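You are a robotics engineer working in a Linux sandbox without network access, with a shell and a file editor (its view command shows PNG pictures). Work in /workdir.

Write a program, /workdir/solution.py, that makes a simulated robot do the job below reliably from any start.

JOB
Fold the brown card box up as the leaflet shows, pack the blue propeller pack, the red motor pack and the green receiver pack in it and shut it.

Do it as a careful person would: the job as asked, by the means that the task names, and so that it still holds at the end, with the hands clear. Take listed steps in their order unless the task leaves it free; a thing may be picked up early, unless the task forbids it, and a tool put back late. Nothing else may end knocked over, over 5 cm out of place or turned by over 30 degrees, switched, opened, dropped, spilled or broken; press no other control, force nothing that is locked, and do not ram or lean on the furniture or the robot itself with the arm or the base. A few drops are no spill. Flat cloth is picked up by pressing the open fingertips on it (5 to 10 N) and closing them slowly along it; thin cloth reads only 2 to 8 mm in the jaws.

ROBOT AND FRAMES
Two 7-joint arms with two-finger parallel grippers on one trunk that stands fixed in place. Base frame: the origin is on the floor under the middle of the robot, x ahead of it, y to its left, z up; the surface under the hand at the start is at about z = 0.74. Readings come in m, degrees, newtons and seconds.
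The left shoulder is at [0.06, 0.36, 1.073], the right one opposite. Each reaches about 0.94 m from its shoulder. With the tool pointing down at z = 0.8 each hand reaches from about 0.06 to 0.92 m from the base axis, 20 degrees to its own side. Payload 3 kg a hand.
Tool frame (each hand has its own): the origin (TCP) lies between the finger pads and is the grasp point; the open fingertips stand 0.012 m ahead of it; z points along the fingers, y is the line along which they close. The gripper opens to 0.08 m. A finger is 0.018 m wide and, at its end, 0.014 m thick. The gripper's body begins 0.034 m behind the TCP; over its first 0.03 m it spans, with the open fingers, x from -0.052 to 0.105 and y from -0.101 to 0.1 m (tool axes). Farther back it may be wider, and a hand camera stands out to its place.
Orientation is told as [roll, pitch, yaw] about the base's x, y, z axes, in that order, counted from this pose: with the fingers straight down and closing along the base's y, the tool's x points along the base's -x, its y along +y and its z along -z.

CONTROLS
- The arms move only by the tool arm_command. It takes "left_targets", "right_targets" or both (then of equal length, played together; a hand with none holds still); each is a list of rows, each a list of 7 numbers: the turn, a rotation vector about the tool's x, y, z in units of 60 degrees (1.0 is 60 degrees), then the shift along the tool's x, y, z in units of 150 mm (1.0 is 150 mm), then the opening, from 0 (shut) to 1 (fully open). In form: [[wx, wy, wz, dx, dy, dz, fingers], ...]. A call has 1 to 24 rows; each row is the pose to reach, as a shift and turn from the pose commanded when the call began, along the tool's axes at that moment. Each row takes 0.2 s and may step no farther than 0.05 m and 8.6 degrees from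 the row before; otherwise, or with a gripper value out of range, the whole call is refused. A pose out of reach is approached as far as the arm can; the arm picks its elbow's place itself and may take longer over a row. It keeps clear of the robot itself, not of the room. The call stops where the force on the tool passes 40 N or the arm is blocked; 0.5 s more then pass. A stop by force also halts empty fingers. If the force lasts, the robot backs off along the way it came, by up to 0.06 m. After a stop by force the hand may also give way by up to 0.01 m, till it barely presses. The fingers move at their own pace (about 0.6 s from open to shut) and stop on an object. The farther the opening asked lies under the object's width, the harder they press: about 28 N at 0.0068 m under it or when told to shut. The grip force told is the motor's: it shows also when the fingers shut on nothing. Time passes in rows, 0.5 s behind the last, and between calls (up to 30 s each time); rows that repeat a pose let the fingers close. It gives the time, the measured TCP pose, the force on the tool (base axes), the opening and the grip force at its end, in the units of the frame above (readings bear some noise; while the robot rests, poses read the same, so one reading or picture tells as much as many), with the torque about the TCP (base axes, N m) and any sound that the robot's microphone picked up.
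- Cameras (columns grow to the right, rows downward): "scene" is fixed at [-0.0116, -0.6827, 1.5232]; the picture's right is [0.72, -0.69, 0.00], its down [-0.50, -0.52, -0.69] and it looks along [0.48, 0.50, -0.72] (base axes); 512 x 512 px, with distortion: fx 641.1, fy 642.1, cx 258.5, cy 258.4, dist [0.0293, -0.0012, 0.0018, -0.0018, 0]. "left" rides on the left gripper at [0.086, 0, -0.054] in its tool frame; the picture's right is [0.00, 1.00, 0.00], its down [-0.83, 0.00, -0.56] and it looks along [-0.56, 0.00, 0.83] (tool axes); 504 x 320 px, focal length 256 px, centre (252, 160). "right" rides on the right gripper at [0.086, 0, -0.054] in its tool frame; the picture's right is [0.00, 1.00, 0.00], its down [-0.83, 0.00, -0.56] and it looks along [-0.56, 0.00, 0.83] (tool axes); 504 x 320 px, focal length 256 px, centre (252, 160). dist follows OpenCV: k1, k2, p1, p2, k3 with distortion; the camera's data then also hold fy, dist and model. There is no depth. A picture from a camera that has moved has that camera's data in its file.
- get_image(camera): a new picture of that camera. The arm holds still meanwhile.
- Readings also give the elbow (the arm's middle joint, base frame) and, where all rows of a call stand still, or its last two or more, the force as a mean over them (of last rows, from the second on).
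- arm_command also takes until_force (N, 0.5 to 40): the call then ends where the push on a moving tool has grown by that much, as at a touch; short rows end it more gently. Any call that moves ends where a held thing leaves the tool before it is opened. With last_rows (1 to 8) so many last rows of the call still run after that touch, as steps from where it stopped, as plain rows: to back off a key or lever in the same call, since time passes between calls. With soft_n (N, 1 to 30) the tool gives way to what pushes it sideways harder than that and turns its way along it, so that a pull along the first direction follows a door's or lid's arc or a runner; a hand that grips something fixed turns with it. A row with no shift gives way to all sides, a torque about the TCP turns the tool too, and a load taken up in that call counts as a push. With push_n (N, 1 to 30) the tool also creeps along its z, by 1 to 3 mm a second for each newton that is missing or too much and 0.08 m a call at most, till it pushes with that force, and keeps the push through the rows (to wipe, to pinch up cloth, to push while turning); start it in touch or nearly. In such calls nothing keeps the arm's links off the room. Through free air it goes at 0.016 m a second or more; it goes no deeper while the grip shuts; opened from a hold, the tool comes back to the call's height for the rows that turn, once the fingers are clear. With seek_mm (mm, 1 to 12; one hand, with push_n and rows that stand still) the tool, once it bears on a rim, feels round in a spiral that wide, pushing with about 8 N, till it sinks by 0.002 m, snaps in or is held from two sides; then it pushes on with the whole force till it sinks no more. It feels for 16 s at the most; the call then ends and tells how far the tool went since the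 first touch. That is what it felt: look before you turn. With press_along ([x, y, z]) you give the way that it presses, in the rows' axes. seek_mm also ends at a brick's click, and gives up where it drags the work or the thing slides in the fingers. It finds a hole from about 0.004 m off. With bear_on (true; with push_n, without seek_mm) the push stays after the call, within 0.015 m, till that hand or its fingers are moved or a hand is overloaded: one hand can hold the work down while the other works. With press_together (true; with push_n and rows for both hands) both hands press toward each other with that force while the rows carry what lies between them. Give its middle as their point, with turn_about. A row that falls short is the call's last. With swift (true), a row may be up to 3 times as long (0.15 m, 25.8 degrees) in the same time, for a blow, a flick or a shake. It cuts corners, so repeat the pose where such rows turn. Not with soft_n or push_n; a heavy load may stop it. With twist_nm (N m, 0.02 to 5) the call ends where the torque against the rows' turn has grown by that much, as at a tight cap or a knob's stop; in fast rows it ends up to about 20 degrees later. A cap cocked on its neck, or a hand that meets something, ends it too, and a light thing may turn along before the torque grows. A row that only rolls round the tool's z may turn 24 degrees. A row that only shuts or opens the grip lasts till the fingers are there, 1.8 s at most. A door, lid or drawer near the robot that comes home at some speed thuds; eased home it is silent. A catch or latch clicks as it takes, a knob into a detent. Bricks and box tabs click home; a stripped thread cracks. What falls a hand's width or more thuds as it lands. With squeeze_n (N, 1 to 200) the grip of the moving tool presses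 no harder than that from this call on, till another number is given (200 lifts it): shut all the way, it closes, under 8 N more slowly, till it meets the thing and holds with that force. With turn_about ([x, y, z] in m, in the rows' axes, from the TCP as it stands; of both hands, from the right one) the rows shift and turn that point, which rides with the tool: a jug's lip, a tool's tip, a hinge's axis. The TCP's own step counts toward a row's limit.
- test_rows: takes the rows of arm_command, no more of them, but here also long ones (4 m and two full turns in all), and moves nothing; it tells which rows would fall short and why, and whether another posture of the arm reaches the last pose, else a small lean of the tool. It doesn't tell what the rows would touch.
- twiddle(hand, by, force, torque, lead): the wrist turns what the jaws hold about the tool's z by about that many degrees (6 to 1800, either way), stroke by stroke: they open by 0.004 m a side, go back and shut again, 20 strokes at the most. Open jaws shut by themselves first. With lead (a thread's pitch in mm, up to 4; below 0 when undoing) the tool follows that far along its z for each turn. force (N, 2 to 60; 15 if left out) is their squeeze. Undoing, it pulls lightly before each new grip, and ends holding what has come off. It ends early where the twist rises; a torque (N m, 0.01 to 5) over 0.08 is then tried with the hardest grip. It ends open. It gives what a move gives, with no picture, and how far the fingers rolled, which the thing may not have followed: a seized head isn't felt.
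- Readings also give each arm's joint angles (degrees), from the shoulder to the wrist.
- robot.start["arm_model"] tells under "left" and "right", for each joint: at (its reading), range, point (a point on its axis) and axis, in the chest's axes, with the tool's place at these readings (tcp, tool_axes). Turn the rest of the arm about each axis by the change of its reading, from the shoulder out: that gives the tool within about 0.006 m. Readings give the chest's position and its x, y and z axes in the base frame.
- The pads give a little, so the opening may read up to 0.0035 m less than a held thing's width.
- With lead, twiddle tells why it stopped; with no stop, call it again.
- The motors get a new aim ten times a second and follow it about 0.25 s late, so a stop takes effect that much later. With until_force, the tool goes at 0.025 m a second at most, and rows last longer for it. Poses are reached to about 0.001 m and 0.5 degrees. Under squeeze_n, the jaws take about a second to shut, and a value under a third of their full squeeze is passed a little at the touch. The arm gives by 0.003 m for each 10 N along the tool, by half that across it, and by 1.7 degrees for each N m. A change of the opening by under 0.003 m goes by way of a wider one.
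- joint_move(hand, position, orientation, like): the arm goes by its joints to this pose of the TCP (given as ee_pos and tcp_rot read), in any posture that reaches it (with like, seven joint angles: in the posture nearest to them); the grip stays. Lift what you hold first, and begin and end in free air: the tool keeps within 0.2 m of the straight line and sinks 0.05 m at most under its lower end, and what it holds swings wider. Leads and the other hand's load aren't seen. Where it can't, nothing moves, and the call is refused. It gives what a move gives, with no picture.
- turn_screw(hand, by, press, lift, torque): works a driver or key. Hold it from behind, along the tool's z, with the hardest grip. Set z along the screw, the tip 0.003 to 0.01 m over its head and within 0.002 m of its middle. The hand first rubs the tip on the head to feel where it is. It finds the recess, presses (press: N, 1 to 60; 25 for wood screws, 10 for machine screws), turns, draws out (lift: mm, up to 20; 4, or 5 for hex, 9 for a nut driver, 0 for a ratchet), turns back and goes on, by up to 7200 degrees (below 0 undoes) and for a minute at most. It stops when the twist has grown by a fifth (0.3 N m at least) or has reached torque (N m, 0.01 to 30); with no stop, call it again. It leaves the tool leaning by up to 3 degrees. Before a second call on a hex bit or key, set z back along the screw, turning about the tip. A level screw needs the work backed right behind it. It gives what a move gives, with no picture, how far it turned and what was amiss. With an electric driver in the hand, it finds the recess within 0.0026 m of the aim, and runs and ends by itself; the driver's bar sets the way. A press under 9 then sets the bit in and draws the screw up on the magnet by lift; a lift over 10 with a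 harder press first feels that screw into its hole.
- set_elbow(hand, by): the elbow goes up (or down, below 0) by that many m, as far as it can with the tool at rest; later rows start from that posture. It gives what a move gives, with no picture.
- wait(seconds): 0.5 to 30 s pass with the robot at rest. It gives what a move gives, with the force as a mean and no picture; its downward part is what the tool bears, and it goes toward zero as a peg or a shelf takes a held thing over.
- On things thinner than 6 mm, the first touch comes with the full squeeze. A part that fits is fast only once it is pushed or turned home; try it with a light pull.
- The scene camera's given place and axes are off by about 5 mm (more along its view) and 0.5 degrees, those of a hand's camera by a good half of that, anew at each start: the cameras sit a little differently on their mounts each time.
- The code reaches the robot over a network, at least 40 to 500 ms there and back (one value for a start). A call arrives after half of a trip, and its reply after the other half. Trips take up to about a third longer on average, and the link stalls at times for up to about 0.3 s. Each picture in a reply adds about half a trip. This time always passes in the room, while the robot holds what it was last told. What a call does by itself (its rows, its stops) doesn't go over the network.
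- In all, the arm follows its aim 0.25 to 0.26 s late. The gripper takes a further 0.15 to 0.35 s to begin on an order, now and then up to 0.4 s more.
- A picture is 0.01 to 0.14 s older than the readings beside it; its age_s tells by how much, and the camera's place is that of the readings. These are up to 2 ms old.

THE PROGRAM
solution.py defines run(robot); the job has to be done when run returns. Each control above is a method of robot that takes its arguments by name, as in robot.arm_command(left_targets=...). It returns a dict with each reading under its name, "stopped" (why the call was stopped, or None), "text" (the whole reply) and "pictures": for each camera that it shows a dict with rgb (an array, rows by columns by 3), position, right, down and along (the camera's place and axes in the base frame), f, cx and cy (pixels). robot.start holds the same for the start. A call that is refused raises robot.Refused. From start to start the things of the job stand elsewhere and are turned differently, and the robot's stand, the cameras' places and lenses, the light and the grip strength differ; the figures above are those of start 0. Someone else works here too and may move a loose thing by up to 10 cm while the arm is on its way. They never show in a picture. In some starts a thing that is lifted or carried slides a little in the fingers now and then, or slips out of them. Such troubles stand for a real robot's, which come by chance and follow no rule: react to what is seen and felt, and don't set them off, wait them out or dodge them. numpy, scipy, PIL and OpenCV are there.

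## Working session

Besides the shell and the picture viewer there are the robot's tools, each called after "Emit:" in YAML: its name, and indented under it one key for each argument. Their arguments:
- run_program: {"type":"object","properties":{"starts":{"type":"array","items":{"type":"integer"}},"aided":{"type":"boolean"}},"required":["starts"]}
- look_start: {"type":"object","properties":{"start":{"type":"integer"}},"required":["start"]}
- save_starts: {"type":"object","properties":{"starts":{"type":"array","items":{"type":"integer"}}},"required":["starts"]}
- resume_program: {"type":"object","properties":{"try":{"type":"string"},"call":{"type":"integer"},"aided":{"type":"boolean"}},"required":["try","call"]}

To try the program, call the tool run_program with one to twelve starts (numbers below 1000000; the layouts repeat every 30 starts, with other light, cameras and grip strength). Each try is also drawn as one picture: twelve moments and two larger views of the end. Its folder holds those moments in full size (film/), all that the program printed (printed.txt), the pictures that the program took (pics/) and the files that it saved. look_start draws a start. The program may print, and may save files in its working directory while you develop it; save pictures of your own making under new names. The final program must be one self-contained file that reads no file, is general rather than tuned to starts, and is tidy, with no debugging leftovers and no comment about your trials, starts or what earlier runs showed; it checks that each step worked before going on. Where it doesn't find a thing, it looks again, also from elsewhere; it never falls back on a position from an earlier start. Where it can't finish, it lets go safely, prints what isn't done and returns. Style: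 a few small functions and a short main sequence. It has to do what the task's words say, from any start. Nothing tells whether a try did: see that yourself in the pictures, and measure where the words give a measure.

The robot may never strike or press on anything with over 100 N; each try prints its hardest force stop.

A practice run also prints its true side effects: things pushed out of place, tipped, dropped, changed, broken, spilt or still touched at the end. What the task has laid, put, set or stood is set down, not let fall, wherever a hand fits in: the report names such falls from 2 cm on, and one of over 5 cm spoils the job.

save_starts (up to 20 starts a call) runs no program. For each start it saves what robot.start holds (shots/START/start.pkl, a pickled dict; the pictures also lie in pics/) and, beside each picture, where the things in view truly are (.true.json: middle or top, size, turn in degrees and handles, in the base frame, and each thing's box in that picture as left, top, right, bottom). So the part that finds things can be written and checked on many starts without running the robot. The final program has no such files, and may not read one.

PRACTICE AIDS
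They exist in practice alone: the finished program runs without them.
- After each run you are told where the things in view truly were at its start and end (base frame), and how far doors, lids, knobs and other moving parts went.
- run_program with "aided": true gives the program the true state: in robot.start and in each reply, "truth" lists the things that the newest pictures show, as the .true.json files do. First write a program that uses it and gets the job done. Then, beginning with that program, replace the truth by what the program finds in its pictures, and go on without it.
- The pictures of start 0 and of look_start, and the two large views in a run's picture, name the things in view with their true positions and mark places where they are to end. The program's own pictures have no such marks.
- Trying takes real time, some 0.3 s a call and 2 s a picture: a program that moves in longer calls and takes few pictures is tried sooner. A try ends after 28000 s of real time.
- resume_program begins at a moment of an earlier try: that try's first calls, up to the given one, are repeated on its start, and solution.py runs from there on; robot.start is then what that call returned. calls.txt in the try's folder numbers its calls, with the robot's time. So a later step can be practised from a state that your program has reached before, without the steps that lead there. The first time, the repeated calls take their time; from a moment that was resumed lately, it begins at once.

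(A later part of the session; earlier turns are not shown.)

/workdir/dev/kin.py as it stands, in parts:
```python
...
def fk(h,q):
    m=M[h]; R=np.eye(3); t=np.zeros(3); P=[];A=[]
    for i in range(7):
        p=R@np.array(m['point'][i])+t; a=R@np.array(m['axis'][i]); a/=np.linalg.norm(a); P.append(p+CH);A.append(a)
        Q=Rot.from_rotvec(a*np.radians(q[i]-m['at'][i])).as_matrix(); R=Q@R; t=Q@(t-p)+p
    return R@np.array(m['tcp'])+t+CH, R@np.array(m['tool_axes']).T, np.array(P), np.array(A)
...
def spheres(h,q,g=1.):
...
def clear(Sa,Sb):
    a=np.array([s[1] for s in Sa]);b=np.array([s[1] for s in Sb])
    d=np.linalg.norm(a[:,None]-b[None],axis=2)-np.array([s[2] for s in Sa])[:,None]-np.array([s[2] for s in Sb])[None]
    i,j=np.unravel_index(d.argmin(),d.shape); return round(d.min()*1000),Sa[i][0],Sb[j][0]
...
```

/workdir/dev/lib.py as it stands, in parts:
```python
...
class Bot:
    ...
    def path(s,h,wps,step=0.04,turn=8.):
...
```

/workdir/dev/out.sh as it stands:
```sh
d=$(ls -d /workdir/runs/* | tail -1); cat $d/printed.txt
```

Emit:
run_program:
  starts: [20]
  aided: false

```text
start 20: the program ran to its end; ended at 242 s after 122 calls; force stops 0; side effects: none; picture: runs/046_start20/film.png
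truly, at the start (base frame, m): brown card box middle [0.521, -0.066, 0.741], turned 177.0 degrees; blue propeller pack middle [0.441, 0.222, 0.749], turned -28.0 degrees; brown card box inside top [0.521, -0.067, 0.743], turned 177.0 degrees; red motor pack middle [0.543, 0.202, 0.75], turned 21.0 degrees; green receiver pack middle [0.697, 0.177, 0.748], turned 95.0 degrees; box leaflet middle [0.749, -0.12, 0.873], turned -90.0 degrees; brown card box left side middle [0.618, -0.07, 0.741], turned to -0.0 degrees (shut 90.0, open 0.0); brown card box left back ear middle [0.613, -0.181, 0.741], turned to 0.0 degrees (shut 90.0, open 0.0); brown card box inner wall middle [0.529, 0.104, 0.741], turned to 0.0 degrees (shut 90.0, open 0.0); brown card box wall top middle [0.527, 0.075, 0.741], turned to -0.0 degrees (shut 90.0, open 0.0); brown card box back wall middle [0.516, -0.178, 0.741], turned to -0.0 degrees (shut 90.0, open 0.0); brown card box left front ear middle [0.623, 0.043, 0.741], turned to -0.0 degrees (shut 90.0, open 0.0); brown card box left lid wing middle [0.598, -0.292, 0.741], turned to 0.0 degrees (shut 90.0, open 0.0); brown card box front wall middle [0.526, 0.047, 0.741], turned to -0.0 degrees (shut 90.0, open 0.0); brown card box right front ear middle [0.429, 0.051, 0.741], turned to -0.0 degrees (shut 90.0, open 0.0); brown card box lid middle [0.512, -0.285, 0.741], turned to 0.0 degrees (shut 90.0, open 0.0)
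truly, at the end (base frame, m): brown card box middle [0.521, -0.066, 0.741], turned 177.0 degrees; blue propeller pack middle [0.441, 0.222, 0.749], turned -28.0 degrees; brown card box inside top [0.521, -0.067, 0.743], turned 177.0 degrees; red motor pack middle [0.543, 0.202, 0.75], turned 21.0 degrees; green receiver pack middle [0.697, 0.177, 0.748], turned 95.0 degrees; brown card box right side middle [0.424, -0.061, 0.741], turned to -0.0 degrees (shut 90.0, open 0.0); brown card box right back ear middle [0.419, -0.173, 0.741], turned to 0.0 degrees (shut 90.0, open 0.0); brown card box back wall middle [0.516, -0.178, 0.741], turned to -0.0 degrees (shut 90.0, open 0.0); brown card box lid flap middle [0.507, -0.387, 0.741], turned to 0.0 degrees (shut 90.0, open 0.0); brown card box lid middle [0.512, -0.285, 0.741], turned to 0.0 degrees (shut 90.0, open 0.0); brown card box left lid wing middle [0.598, -0.292, 0.741], turned to 0.0 degrees (shut 90.0, open 0.0); brown card box right lid wing middle [0.425, -0.284, 0.741], turned to 0.0 degrees (shut 90.0, open 0.0); brown card box left side middle [0.618, -0.07, 0.741], turned to -0.0 degrees (shut 90.0, open 0.0); brown card box left back ear middle [0.613, -0.181, 0.741], turned to 0.0 degrees (shut 90.0, open 0.0); brown card box right front ear middle [0.429, 0.051, 0.741], turned to -0.0 degrees (shut 90.0, open 0.0); brown card box front wall middle [0.526, 0.047, 0.741], turned to -0.0 degrees (shut 90.0, open 0.0)
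truly, parts that move: brown card box left side turns from 90 (shut) to 0 (open) degrees: -0 at the start, -0 to -0 on the way, -0 at the end; brown card box left back ear turns from 90 (shut) to 0 (open) degrees: 0 at the start, 0 to 0 on the way, 0 at the end; brown card box inner wall turns from 90 (shut) to 0 (open) degrees: 0 at the start, 0 to 0 on the way, 0 at the end; brown card box wall top turns from 90 (shut) to 0 (open) degrees: -0 at the start, -0 to -0 on the way, -0 at the end; brown card box back wall turns from 90 (shut) to 0 (open) degrees: -0 at the start, -0 to -0 on the way, -0 at the end; brown card box left front ear turns from 90 (shut) to 0 (open) degrees: -0 at the start, -0 to -0 on the way, -0 at the end; brown card box left lid wing turns from 90 (shut) to 0 (open) degrees: 0 at the start, 0 to 0 on the way, 0 at the end; brown card box front wall turns from 90 (shut) to 0 (open) degrees: -0 at the start, -0 to -0 on the way, -0 at the end
9.8] g60 F[  2.  -19.    0.3]  
[100] run:299 R[ 71.  -52.9  20.2] g60 F[0.6 0.  0.2]  
[101] run:293 L[ 0.  55.3  1.2] g80 F[ 0.2 -0.3 -0.9] R[   1.1 -205.3   18.5] g60 F[0.6 0.1 0.2]  
case 460 -170 55 60 0 (0, 0)
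[102] run:297 R[  60.1 -176.    -0.9] g60 F[ 1.4 -0.3 -0.3]  
[103] run:298 lF[-1.  6.  0.] R[ 62.2 -15.6   0.5] g60 F[ 1.9 -5.4  0.7]  
[104] run:299 R[  62.5 -173.6    1.5] g60 F[-0.5  0.5  0. ]  
case 460 -170 55 60 60 (0, 0)
[105] run:297 R[  62.3 -173.6   60.1] g60 F[ 0.   0.4 -0.7]  
[106] run:298 lF[-2. 14. -1.] R[ 62.7 -18.5  59.2] g60 F[  1.9 -13.5   1.6]  
[107] run:299 R[  63.1 -172.3   59. ] g60 F[ 0.9  0.  -0.4]  
case 460 -170 55 0 30 (0, 0)
[108] run:297 R[   1.2 -172.4   28.8] g60 F[ 0.9 -0.3  0.7]  
[109] run:298 lF[-2. 15.  1.] R[  2.3 -40.2  30.5] g60 F[  1.5 -14.   -1.7]  ['right hand out of reach, approached as far as the arm can: row 11 (row 11: the arm would meet the other arm; short by 0.012 m and 0.0 degrees)']
[110] run:299 R[  -0.1 -172.7   32.8] g60 F[-0.2  0.3 -0.1]  
case 460 -170 55 -88 0 (0, 0)
[111] run:297 R[ -87.8 -172.     3.3] g60 F[ 0.7 -0.5 -0.1]  
[112] run:298 R[-87.4 -24.8  -0.6] g60 F[-0.7 -1.2 -0.5]  ['right hand out of reach, approached as far as the arm can: row 12 (row 12: the arm would meet the other arm; short by 0.013 m and 0.0 degrees)']
[113] run:299 R[ -89.3 -175.8    1.7] g60 F[-0.4 -0.4  0.2]  
case 460 -170 55 -88 60 (0, 0)
[114] run:297 R[ -88.5 -176.1   62.1] g60 F[ 0.3 -0.6  0.5]  
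[115] run:298 R[-88.3 -22.9  60.6] g60 F[-0.4  0.8  0.5]  ['right hand out of reach, approached as far as the arm can: row 12 (row 12: the arm would meet the other arm; short by 0.009 m and 0.0 degrees)']
[116] run:299 R[ -88.  -174.8   58.6] g60 F[0.4 0.5 0.4]  
case 460 -170 55 -70 20 (28, 0)
[117] run:297 R[ -70.7 -175.6   20.1] g60 F[ 0.5  0.3 -0.2]  
[118] run:298 lF[ 0. 14.  0.] R[-69.6 -38.8  20.3] g60 F[ -0.2 -14.4   0.3]  ['right hand out of reach, approached as far as the arm can: row 11 (row 11: the arm would meet the other arm; short by 0.011 m and 0.0 degrees)']
[119] run:299 R[ -68.4 -172.3   22.2] g60 F[ 0.2  0.  -0.2]  
case 460 -170 55 70 20 (-28, 0)
[120] run:297 R[  70.9 -168.8   23. ] g60 F[ 0.6 -0.1  0.4]  
[121] run:298 lF[ 0. 11.  2.] R[ 69.1 -42.   20.3] g60 F[  2.  -12.1   0.5]  ['right hand out of reach, approached as far as the arm can: row 10 (row 10: the arm would meet the other arm; short by 0.008 m and 0.0 degrees)']
[122] run:299 R[  66.9 -171.1   21.8] g60 F[ 0.4 -0.2  0.2]
```

```bash
cd /workdir; dev/out.sh | grep -E "case|reach|leant|stop" | cut -c1-250
```

```text
case 424 -30 177 88 0 (0, 0)
case 424 -30 177 88 60 (0, 0)
case 424 -30 177 0 30 (0, 0)
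case 424 -30 177 -88 0 (0, 0)
[12] run:298 R[-88.   50.4  -0.3] g60 F[-0.8 -0.5 -0.1]  ['right hand out of reach, approached as far as the arm can: row 7 (row 7: the arm would meet the other arm; short by 0.006 m and 0.0 degrees)']
case 424 -30 177 -88 60 (0, 0)
[15] run:298 R[-88.1  49.5  59.7] g60 F[-0.5  0.6  0.3]  ['right hand out of reach, approached as far as the arm can: row 7 (row 7: the arm would meet the other arm; short by 0.008 m and 0.0 degrees)']
case 424 -30 177 -70 20 (28, 0)
case 424 -30 177 70 20 (-28, 0)
[21] run:298 R[69.9 62.3 20.9] g60 F[1.2 0.1 0.5]  ['right hand out of reach, approached as far as the arm can: row 8 (row 8: the arm would meet the other arm; short by 0.005 m and 0.0 degrees)']
case 424 -30 55 88 0 (0, 0)
case 424 -30 55 88 60 (0, 0)
case 424 -30 55 0 30 (0, 0)
[31] run:298 lF[ 0. 14.  0.] R[  1.3 -40.   28.9] g60 F[ -0.5 -15.    0.2]  ['right hand out of reach, approached as far as the arm can: row 11 (row 11: the arm would meet the other arm; short by 0.012 m and 0.0 degrees)']
case 424 -30 55 -88 0 (0, 0)
[34] run:298 R[-88.5 -40.3   0.5] g60 F[ 0.6 -0.7 -0.9]  ['right hand out of reach, approached as far as the arm can: row 10 (row 10: the arm would meet the other arm; short by 0.008 m and 0.0 degrees)']
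case 424 -30 55 -88 60 (0, 0)
[37] run:298 R[-88.9 -37.6  61.3] g60 F[ 0.  -0.6 -0.1]  ['right hand out of reach, approached as far as the arm can: row 11 (row 11: the arm would meet the other arm; short by 0.012 m and 0.0 degrees)']
case 424 -30 55 -70 20 (28, 0)
[40] run:298 lF[ 0. 13.  0.] R[-70.2 -38.6  19.6] g60 F[ -0.2 -13.9  -0.3]  ['right hand out of reach, approached as far as the arm can: row 11 (row 11: the arm would meet the other arm; short by 0.011 m and 0.0 degrees)']
case 424 -30 55 70 20 (-28, 0)
[43] run:298 lF[-2. 12.  1.] R[ 70.3 -41.5  21.8] g60 F[  1.7 -11.5   0.5]  ['right hand out of reach, approached as far as the arm can: row 10 (row 10: the arm would meet the other arm; short by 0.009 m and 0.0 degrees)']
case 360 -230 177 88 0 (0, 0)
case 360 -230 177 88 60 (0, 0)
case 360 -230 177 0 30 (0, 0)
[53] run:298 lF[-4. 32.  0.] R[ 0.2 98.3 28.4] g60 F[  4.8 -30.3   0.7]  ['right hand out of reach, approached as far as the arm can: row 12 (row 12: the arm would meet the other arm; short by 0.008 m and 0.0 degrees)']
case 360 -230 177 -88 0 (0, 0)
[55] run:297 R[-39.4 -46.4  22.7] g60 F[-0.5 -0.4  0. ]  ["right hand out of reach, approached as far as the arm can: row 2 (row 2: the arm would meet the robot's body; short by 0.019 m and 0.0 degrees)"]
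case 360 -230 177 -88 60 (0, 0)
[56] run:297 R[-39.1 -46.2  22.9] g60 F[-0.5  0.3 -0.5]  ["right hand out of reach, approached as far as the arm can: row 1 (row 1: the arm would meet the robot's body; short by 0.031 m and 1.0 degrees)"]
case 360 -230 177 -70 20 (28, 0)
case 360 -230 177 70 20 (-28, 0)
case 360 -230 55 88 0 (0, 0)
case 360 -230 55 88 60 (0, 0)
case 360 -230 55 0 30 (0, 0)
[71] run:298 lF[-2. 16.  1.] R[  0.3 -40.8  30.1] g60 F[  2.8 -16.   -0.5]  ['right hand out of reach, approached as far as the arm can: row 11 (row 11: the arm would meet the other arm; short by 0.012 m and 0.0 degrees)']
case 360 -230 55 -88 0 (0, 0)
[73] run:297 R[ -36.8 -171.5   19.4] g60 F[ 0.4 -0.6  0.9]  ['right hand out of reach, approached as far as the arm can: row 2 (row 2: the arm would meet the other arm; short by 0.024 m and 0.0 degrees)']
case 360 -230 55 -88 60 (0, 0)
[74] run:297 R[ -36.7 -171.4   19.4] g60 F[-0.4  0.1  0.5]  ['right hand out of reach, approached as far as the arm can: row 1 (row 1: joint 4 at its end (1 is at the shoulder); short by 0.033 m and 1.0 degrees)']
case 360 -230 55 -70 20 (28, 0)
[75] run:297 R[ -40.4 -171.9   19.5] g60 F[-0.2 -0.4 -1. ]  ['right hand out of reach, approached as far as the arm can: row 1 (row 1: the arm would meet the other arm; short by 0.003 m and 4.0 degrees)']
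case 360 -230 55 70 20 (-28, 0)
[77] run:298 R[  71.6 -125.1   19.8] g60 F[-0.5 -0.2 -0.3]  ['right hand out of reach, approached as far as the arm can: row 2 (row 2: the arm would meet the other arm; short by 0.01 m and 0.0 degrees)']
case 460 -170 177 60 0 (0, 0)
[81] run:298 R[57.4 57.1  0.3] g60 F[-0.4 -0.2  0.2]  ['right hand out of reach, approached as far as the arm can: row 8 (row 8: the arm would meet the other arm; short by 0.01 m and 0.0 degrees)']
case 460 -170 177 60 60 (0, 0)
[84] run:298 R[59.7 81.5 58.8] g60 F[ 0.8 -1.   0.2]  ['right hand out of reach, approached as far as the arm can: row 10 (row 10: the arm would meet the other arm; short by 0.005 m and 0.0 degrees)']
case 460 -170 177 0 30 (0, 0)
case 460 -170 177 -88 0 (0, 0)
[90] run:298 R[-87.   95.5  -1.7] g60 F[-0.3  0.5  0.4]  ['right hand out of reach, approached as far as the arm can: row 12 (row 12: the arm would meet the other arm; short by 0.011 m and 0.0 degrees)']
case 460 -170 177 -88 60 (0, 0)
[93] run:298 R[-88.1  94.5  61.4] g60 F[ 0.7  0.6 -0.5]  ['right hand out of reach, approached as far as the arm can: row 12 (row 12: the arm would meet the other arm; short by 0.013 m and 0.0 degrees)']
case 460 -170 177 -70 20 (28, 0)
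case 460 -170 177 70 20 (-28, 0)
case 460 -170 55 60 0 (0, 0)
case 460 -170 55 60 60 (0, 0)
case 460 -170 55 0 30 (0, 0)
[109] run:298 lF[-2. 15.  1.] R[  2.3 -40.2  30.5] g60 F[  1.5 -14.   -1.7]  ['right hand out of reach, approached as far as the arm can: row 11 (row 11: the arm would meet the other arm; short by 0.012 m and 0.0 degrees)']
case 460 -170 55 -88 0 (0, 0)
[112] run:298 R[-87.4 -24.8  -0.6] g60 F[-0.7 -1.2 -0.5]  ['right hand out of reach, approached as far as the arm can: row 12 (row 12: the arm would meet the other arm; short by 0.013 m and 0.0 degrees)']
case 460 -170 55 -88 60 (0, 0)
[115] run:298 R[-88.3 -22.9  60.6] g60 F[-0.4  0.8  0.5]  ['right hand out of reach, approached as far as the arm can: row 12 (row 12: the arm would meet the other arm; short by 0.009 m and 0.0 degrees)']
case 460 -170 55 -70 20 (28, 0)
[118] run:298 lF[ 0. 14.  0.] R[-69.6 -38.8  20.3] g60 F[ -0.2 -14.4   0.3]  ['right hand out of reach, approached as far as the arm can: row 11 (row 11: the arm would meet the other arm; short by 0.011 m and 0.0 degrees)']
case 460 -170 55 70 20 (-28, 0)
[121] run:298 lF[ 0. 11.  2.] R[ 69.1 -42.   20.3] g60 F[  2.  -12.1   0.5]  ['right hand out of reach, approached as far as the arm can: row 10 (row 10: the arm would meet the other arm; short by 0.008 m and 0.0 degrees)']
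```

```bash
cd /workdir; cat > /tmp/c.py <<'E'
import sys; sys.path[:0]=['dev','src']
from kin import *
import re
L={int(re.match(r'\[(\d+)\]',l).group(1)):l for l in open('runs/046_start20/printed.txt') if l.startswith('[')}
for l in open('runs/046_start20/joints.txt'):
    n,ql,qr,meet,leant=eval(l)
    if ':298' in L[n] or meet or 'body' in L[n]:
        print(n,np.round(ql),np.round(qr),'MEET' if meet else '    ','TOUCH' if 'lF' in L[n] else '     ',clear(spheres('left',ql),spheres('right',qr,.75)),re.search(r'R\[[^\]]*\]',L[n]).group(0))
E
python3 /tmp/c.py
```

```text
3 [ 24.   2.   6. 154.  25.  20. -83.] [ 10.  36.  36. 109. -30.  45. -27.]            (13, 'hand', 'l7') R[ 87.9 106.3  -0.8]
6 [ 24.   2.   6. 154.  26.  20. -83.] [  6.  30.  41. 108. -26.  51. -30.]            (15, 'l7', 'hand') R[ 87.8 106.   60.3]
9 [ 23.   2.   7. 155.  34.  20. -92.] [ -7.  32.  58. 123. -38.  44. -15.]      TOUCH (28, 'l7', 'l7') R[ 1.9 99.5 28.8]
12 [ 24.   2.   6. 154.  26.  20. -83.] [-10.  20.  60. 142. -34.  33. -12.] MEET       (54, 'l6', 'l6') R[-88.   50.4  -0.3]
15 [ 24.   2.   6. 154.  26.  20. -83.] [-31.   8.  84. 142. -13.  38. -26.] MEET       (60, 'l6', 'l7') R[-88.1  49.5  59.7]
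18 [ 23.   2.   7. 155.  34.  20. -92.] [-17.  53.  71. 119. -30.  61. -18.]      TOUCH (25, 'l7', 'l7') R[-67.6 101.6  20.4]
21 [ 24.   2.   6. 154.  26.  20. -83.] [-13.  34.  59. 126. -84.  44.  15.] MEET       (44, 'l7', 'l7') R[69.9 62.3 20.9]
25 [ 36.  12.   6. 139.  -2.  29. -46.] [-26.  39.  61. 124. -49.  46. -22.]      TOUCH (4, 'l7', 'hand') R[ 88.6 -16.1  -0.7]
28 [ 35.  12.   6. 140.   0.  27. -47.] [-32.  33.  69. 124. -40.  50. -28.]      TOUCH (6, 'l7', 'hand') R[ 89.8 -17.8  59.5]
31 [ 35.  12.   7. 140.  -0.  28. -48.] [-41.  22.  76. 142. -36.  37. -26.] MEET TOUCH (13, 'l6', 'l6') R[  1.3 -40.   28.9]
34 [ 36.  12.   6. 138.  -3.  30. -46.] [-43.   9.  85. 155. -23.  26. -27.] MEET       (22, 'hand', 'l7') R[-88.5 -40.3   0.5]
37 [ 36.  12.   6. 138.  -3.  30. -46.] [-73.  20. 116. 154. -30.  39. -22.] MEET       (17, 'l7', 'hand') R[-88.9 -37.6  61.3]
40 [ 35.  12.   7. 140.  -0.  28. -48.] [-40.  36.  76. 138. -19.  57. -36.] MEET TOUCH (15, 'l7', 'l7') R[-70.2 -38.6  19.6]
43 [ 35.  12.   6. 140.  -1.  28. -47.] [-88. -20. 121. 146. -28.   0. -25.] MEET TOUCH (13, 'l6', 'l6') R[ 70.3 -41.5  21.8]
47 [ 39.  13.  14. 140.   6.  20. -43.] [-13.  10.  43. 145. -16.  28. -46.]            (0, 'l6', 'l6') R[ 87.2 110.9   1.7]
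50 [ 39.  13.  15. 141.   8.  19. -44.] [117.  -9. -86. 144. -16.  38. -46.]      TOUCH (6, 'l7', 'hand') R[ 89.1 112.9  59.6]
53 [ 36.  13.  17. 143.  12.  16. -50.] [ 94. -16. -63. 160. -28.  30. -33.] MEET TOUCH (26, 'l7', 'l7') R[ 0.2 98.3 28.4]
55 [ 39.  13.  14. 140.   6.  20. -43.] [ 63. -41. -62. 174. -58.  46. -33.]            (148, 'l7', 'l7') R[-39.4 -46.4  22.7]
56 [ 39.  13.  14. 140.   6.  20. -43.] [ 63. -41. -62. 174. -58.  46. -33.]            (148, 'l7', 'l7') R[-39.1 -46.2  22.9]
58 [ 36.  13.  17. 143.  12.  16. -50.] [116. -32. -86. 155. -16.  51. -39.]      TOUCH (23, 'l7', 'l7') R[-70.8 101.7  19.5]
61 [ 37.  13.  16. 143.  11.  16. -48.] [ 68.   2. -44. 152. -91.   8.  23.]      TOUCH (21, 'l7', 'l7') R[70.2 99.7 19.9]
65 [ 52.  28.   9. 114.  -6.  38. -24.] [104. -35. -97. 151. -58.  41. -34.]      TOUCH (3, 'l7', 'hand') R[ 88.4 -16.5  -0.8]
68 [ 51.  27.   9. 116.  -6.  35. -24.] [ 92. -42. -80. 150. -54.  53. -36.]      TOUCH (5, 'l7', 'hand') R[ 88.4 -17.9  60.5]
71 [ 51.  27.  10. 115.  -6.  36. -26.] [ 69. -37. -67. 168. -53.  43. -38.] MEET TOUCH (15, 'l6', 'l7') R[  0.3 -40.8  30.1]
73 [ 52.  28.   9. 113.  -7.  39. -25.] [ -61.  -61.   77.  174.   73.   62. -144.] MEET       (-2, 'l7', 'l5') R[ -36.8 -171.5   19.4]
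75 [ 52.  28.   9. 113.  -7.  39. -25.] [ -62.  -59.   76.  172.   68.   62. -143.] MEET       (-6, 'l7', 'l5') R[ -40.4 -171.9   19.5]
77 [ 52.  28.   9. 113.  -7.  39. -25.] [ -65.  -18.   84.  160.  122.    8. -188.] MEET       (-6, 'l6', 'l6') R[  71.6 -125.1   19.8]
81 [ 27.  16.  13. 136.  10.  23. -60.] [-125.  -17.  154.  133.   14.   32.  -72.] MEET       (17, 'l6', 'l6') R[57.4 57.1  0.3]
84 [ 27.  16.  13. 136.  10.  23. -60.] [-109.  -13.  140.  130.   13.   41.  -69.] MEET       (14, 'l7', 'l6') R[59.7 81.5 58.8]
87 [ 24.  16.  15. 137.  16.  20. -65.] [-29.  20.  63. 137. -29.  36. -34.]      TOUCH (27, 'l7', 'l7') R[  4.2 100.9  28.6]
90 [ 27.  16.  13. 136.  11.  22. -60.] [-69. -10. 115. 152.  19.  26. -61.] MEET       (27, 'hand', 'l7') R[-87.   95.5  -1.7]
93 [ 27.  16.  13. 136.  11.  22. -60.] [-79.  13. 119. 151. -19.  37. -34.] MEET       (30, 'l7', 'hand') R[-88.1  94.5  61.4]
96 [ 24.  16.  15. 137.  15.  21. -65.] [-33.  32.  67. 132. -13.  58. -43.]      TOUCH (23, 'l7', 'l7') R[-69.7 102.9  19.6]
99 [ 25.  16.  15. 137.  15.  20. -64.] [-17.  22.  47. 133. -84.  25.  10.]      TOUCH (21, 'l7', 'l7') R[ 72.4 101.4  19.8]
103 [ 43.  28.   7. 112.  -4.  39. -37.] [-41.  24.  58. 137. -36.  35. -44.]      TOUCH (1, 'l6', 'l6') R[ 62.2 -15.6   0.5]
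106 [ 42.  28.   7. 114.  -4.  37. -37.] [-60.  25.  79. 136. -34.  44. -46.]      TOUCH (9, 'l7', 'hand') R[ 62.7 -18.5  59.2]
109 [ 42.  28.   7. 114.  -4.  38. -38.] [-74.  20.  90. 149. -34.  35. -46.] MEET TOUCH (14, 'l6', 'l7') R[  2.3 -40.2  30.5]
112 [ 43.  29.   7. 112.  -5.  40. -37.] [-86.  16. 106. 162. -37.  27. -36.] MEET       (6, 'hand', 'l7') R[-87.4 -24.8  -0.6]
115 [ 43.  29.   7. 112.  -5.  40. -37.] [-103.   28.  125.  162.  -36.   41.  -36.] MEET       (2, 'l7', 'hand') R[-88.3 -22.9  60.6]
118 [ 42.  28.   8. 113.  -4.  38. -38.] [-63.  26.  81. 144. -16.  60. -55.] MEET TOUCH (14, 'l7', 'l7') R[-69.6 -38.8  20.3]
121 [ 42.  28.   7. 113.  -4.  38. -37.] [-37.  13.  46. 144. -93.  12.   5.] MEET TOUCH (12, 'l6', 'l6') R[ 69.1 -42.   20.3]
```

View /workdir/runs/046_start20/film.png

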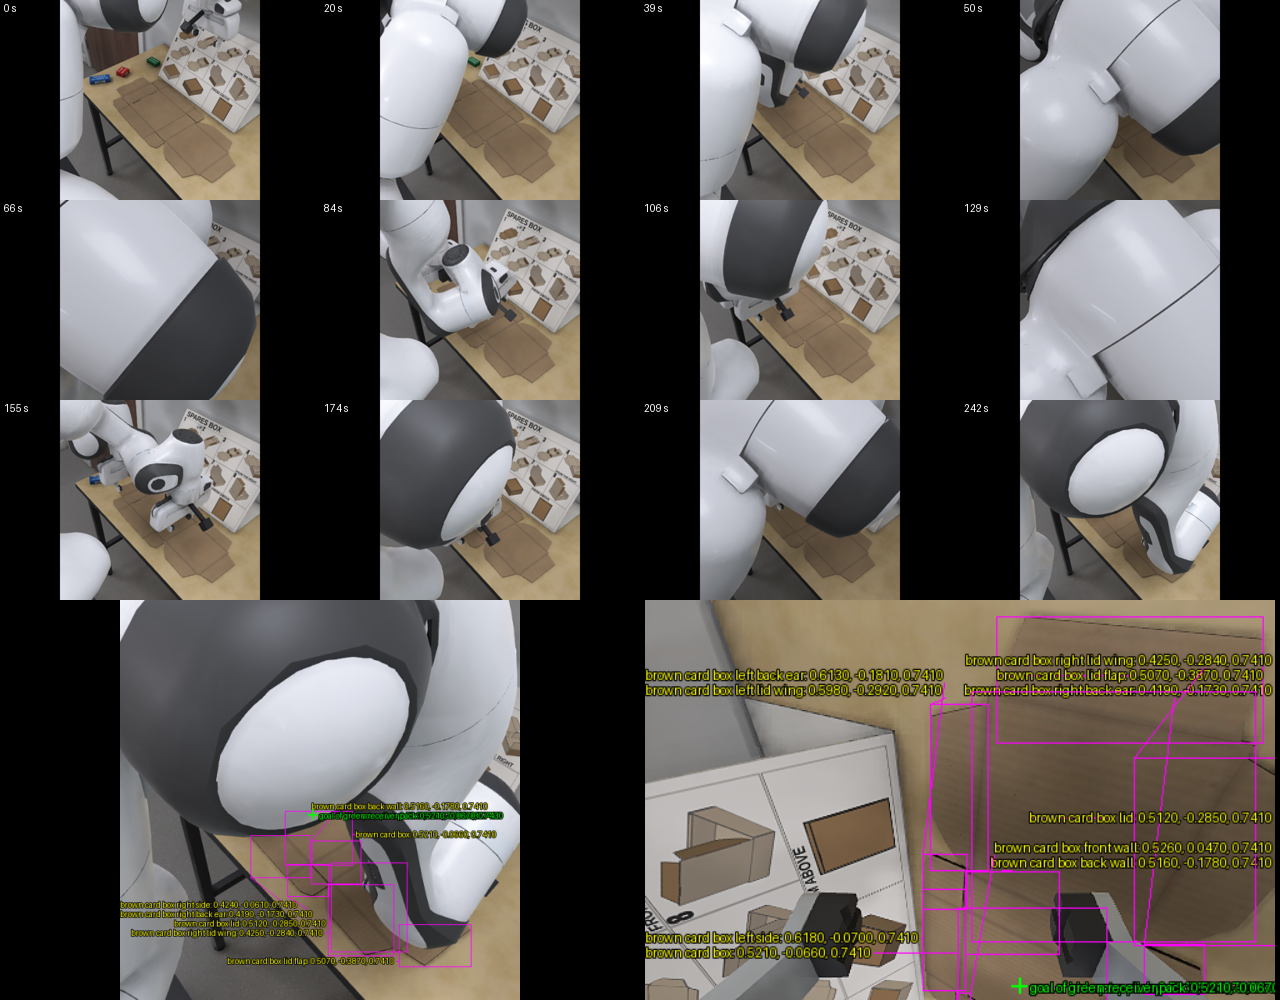

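```bash
cd /workdir; cat > /tmp/c.py <<'E'
import sys; sys.path[:0]=['dev','src']
import kin
from kin import *
import re
def spheres(h,q,g=1.,sg=1,s6=1):
    x,R,P,A=fk(h,q); S=[]
    def add(n,pts,r): S.extend((n,p,r) for p in pts)
    L=lambda a,b,n: np.linspace(a,b,n)
    T=lambda *v: x+R@np.array(v)/1000
    for z in(-46,-70,-90):
        for xx in(-18,18): add('hand',L(T(xx,-90,z),T(xx,90,z),13),0.013)
    add('cam',[T(86,0,-56)],0.023); add('cam',L(T(30,0,-90),T(80,0,-62),5),0.008)
    add('plug',[T(-35,0,-95),T(-35,0,-70)],0.017)
    for s in(-1,1):
        add('finger',L(T(0,s*(7+40*g),4),T(0,s*(16+40*g),-30),5),0.009)
    add('l7',L(T(0,0,-115),T(0,0,-255),7),0.046); add('l7',[T(0,-60,-128),T(0,60,-128)],0.028)
    W=P[5]; a=A[5]*sg
    add('l6',L(W,T(0,0,-207),3),0.05); add('l6',L(W-a*0.0,W+a*0.08,4),0.05)
    E=P[3]; u=(W-E)/np.linalg.norm(W-E); u=A[4]*np.sign(A[4]@u)
    add('l5',L(W+a*0.095,W+a*0.07-u*0.16,6),0.04); add('l5',L(W-u*0.17,W-u*0.36,6),0.06)
    add('elbow',L(E-A[3]*0.06,E+A[3]*0.06,3),0.06)
    return S
L={int(re.match(r'\[(\d+)\]',l).group(1)):l for l in open('runs/046_start20/printed.txt') if l.startswith('[')}
for l in open('runs/046_start20/joints.txt'):
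    n,ql,qr,meet,leant=eval(l)
    if ':298' in L[n] or meet or 'body' in L[n]:
        print(n,'MEET' if meet else '    ','TOUCH' if 'lF' in L[n] else '     ',*[str(clear(spheres('left',ql,1,a),spheres('right',qr,.75,b))).ljust(24) for a,b in((1,1),(-1,-1),(1,-1),(-1,1))])
E
python3 /tmp/c.py
```

```text
3            (1, 'hand', 'plug')      (1, 'hand', 'plug')      (1, 'hand', 'plug')      (1, 'hand', 'plug')     
6            (6, 'plug', 'hand')      (6, 'plug', 'hand')      (6, 'plug', 'hand')      (6, 'plug', 'hand')     
9      TOUCH (6, 'plug', 'plug')      (4, 'l6', 'l6')          (6, 'plug', 'plug')      (4, 'l6', 'l6')         
12 MEET       (55, 'hand', 'plug')     (-8, 'l5', 'l6')         (55, 'hand', 'plug')     (-8, 'l5', 'l6')        
15 MEET       (63, 'plug', 'hand')     (-3, 'l5', 'l7')         (63, 'plug', 'hand')     (-3, 'l5', 'l7')        
18      TOUCH (11, 'plug', 'plug')     (9, 'l6', 'l7')          (11, 'plug', 'plug')     (9, 'l6', 'l7')         
21 MEET       (32, 'plug', 'plug')     (1, 'l5', 'l7')          (32, 'plug', 'plug')     (1, 'l5', 'l7')         
25      TOUCH (-8, 'plug', 'hand')     (-8, 'plug', 'hand')     (-8, 'plug', 'hand')     (-8, 'plug', 'hand')    
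28      TOUCH (0, 'plug', 'hand')      (0, 'plug', 'hand')      (0, 'plug', 'hand')      (0, 'plug', 'hand')     
31 MEET TOUCH (0, 'plug', 'plug')      (0, 'plug', 'plug')      (0, 'plug', 'plug')      (0, 'plug', 'plug')     
34 MEET       (12, 'hand', 'plug')     (2, 'l6', 'l6')          (12, 'hand', 'plug')     (2, 'l6', 'l6')         
37 MEET       (12, 'plug', 'hand')     (6, 'l6', 'l7')          (12, 'plug', 'hand')     (6, 'l6', 'l7')         
40 MEET TOUCH (7, 'plug', 'plug')      (7, 'plug', 'plug')      (7, 'plug', 'plug')      (7, 'plug', 'plug')     
43 MEET TOUCH (5, 'plug', 'plug')      (5, 'plug', 'plug')      (5, 'plug', 'plug')      (5, 'plug', 'plug')     
47            (-8, 'plug', 'hand')     (-8, 'plug', 'hand')     (-8, 'plug', 'hand')     (-8, 'plug', 'hand')    
50      TOUCH (-2, 'plug', 'hand')     (-2, 'plug', 'hand')     (-2, 'plug', 'hand')     (-2, 'plug', 'hand')    
53 MEET TOUCH (5, 'plug', 'plug')      (5, 'plug', 'plug')      (5, 'plug', 'plug')      (5, 'plug', 'plug')     
55            (132, 'plug', 'plug')    (132, 'plug', 'plug')    (132, 'plug', 'plug')    (132, 'plug', 'plug')   
56            (132, 'plug', 'plug')    (132, 'plug', 'plug')    (132, 'plug', 'plug')    (132, 'plug', 'plug')   
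58      TOUCH (10, 'plug', 'plug')     (10, 'plug', 'plug')     (10, 'plug', 'plug')     (10, 'plug', 'plug')    
61      TOUCH (10, 'plug', 'plug')     (10, 'plug', 'plug')     (10, 'plug', 'plug')     (10, 'plug', 'plug')    
65      TOUCH (-7, 'plug', 'hand')     (-7, 'plug', 'hand')     (-7, 'plug', 'hand')     (-7, 'plug', 'hand')    
68      TOUCH (2, 'plug', 'hand')      (2, 'plug', 'hand')      (2, 'plug', 'hand')      (2, 'plug', 'hand')     
71 MEET TOUCH (2, 'plug', 'plug')      (2, 'plug', 'plug')      (2, 'plug', 'plug')      (2, 'plug', 'plug')     
73 MEET       (-9, 'l7', 'l5')         (25, 'l5', 'l5')         (77, 'l6', 'l6')         (-9, 'l7', 'l5')        
75 MEET       (-12, 'l7', 'l5')        (29, 'l5', 'l5')         (75, 'l6', 'l6')         (-12, 'l7', 'l5')       
77 MEET       (-6, 'l6', 'l6')         (-6, 'l6', 'l6')         (-6, 'l6', 'l6')         (-6, 'l6', 'l6')        
81 MEET       (21, 'l6', 'l5')         (51, 'hand', 'plug')     (51, 'hand', 'plug')     (4, 'l6', 'l5')         
84 MEET       (17, 'l7', 'l6')         (34, 'plug', 'hand')     (34, 'plug', 'hand')     (10, 'l6', 'l5')        
87      TOUCH (6, 'plug', 'plug')      (6, 'plug', 'plug')      (6, 'plug', 'plug')      (6, 'plug', 'plug')     
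90 MEET       (14, 'hand', 'plug')     (0, 'l6', 'l6')          (14, 'hand', 'plug')     (0, 'l6', 'l6')         
93 MEET       (22, 'plug', 'hand')     (6, 'l6', 'l7')          (22, 'plug', 'hand')     (6, 'l6', 'l7')         
96      TOUCH (11, 'plug', 'plug')     (11, 'plug', 'plug')     (11, 'plug', 'plug')     (11, 'plug', 'plug')    
99      TOUCH (10, 'plug', 'plug')     (10, 'plug', 'plug')     (10, 'plug', 'plug')     (10, 'plug', 'plug')    
103      TOUCH (-7, 'plug', 'hand')     (-7, 'plug', 'hand')     (-7, 'plug', 'hand')     (-7, 'plug', 'hand')    
106      TOUCH (2, 'plug', 'hand')      (2, 'plug', 'hand')      (2, 'plug', 'hand')      (2, 'plug', 'hand')     
109 MEET TOUCH (1, 'plug', 'plug')      (1, 'plug', 'plug')      (1, 'plug', 'plug')      (1, 'plug', 'plug')     
112 MEET       (-4, 'plug', 'hand')     (-4, 'plug', 'hand')     (-4, 'plug', 'hand')     (-4, 'plug', 'hand')    
115 MEET       (-3, 'plug', 'hand')     (-3, 'plug', 'hand')     (-3, 'plug', 'hand')     (-3, 'plug', 'hand')    
118 MEET TOUCH (7, 'plug', 'plug')      (7, 'plug', 'plug')      (7, 'plug', 'plug')      (7, 'plug', 'plug')     
121 MEET TOUCH (5, 'plug', 'plug')      (5, 'plug', 'plug')      (5, 'plug', 'plug')      (5, 'plug', 'plug')     
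```

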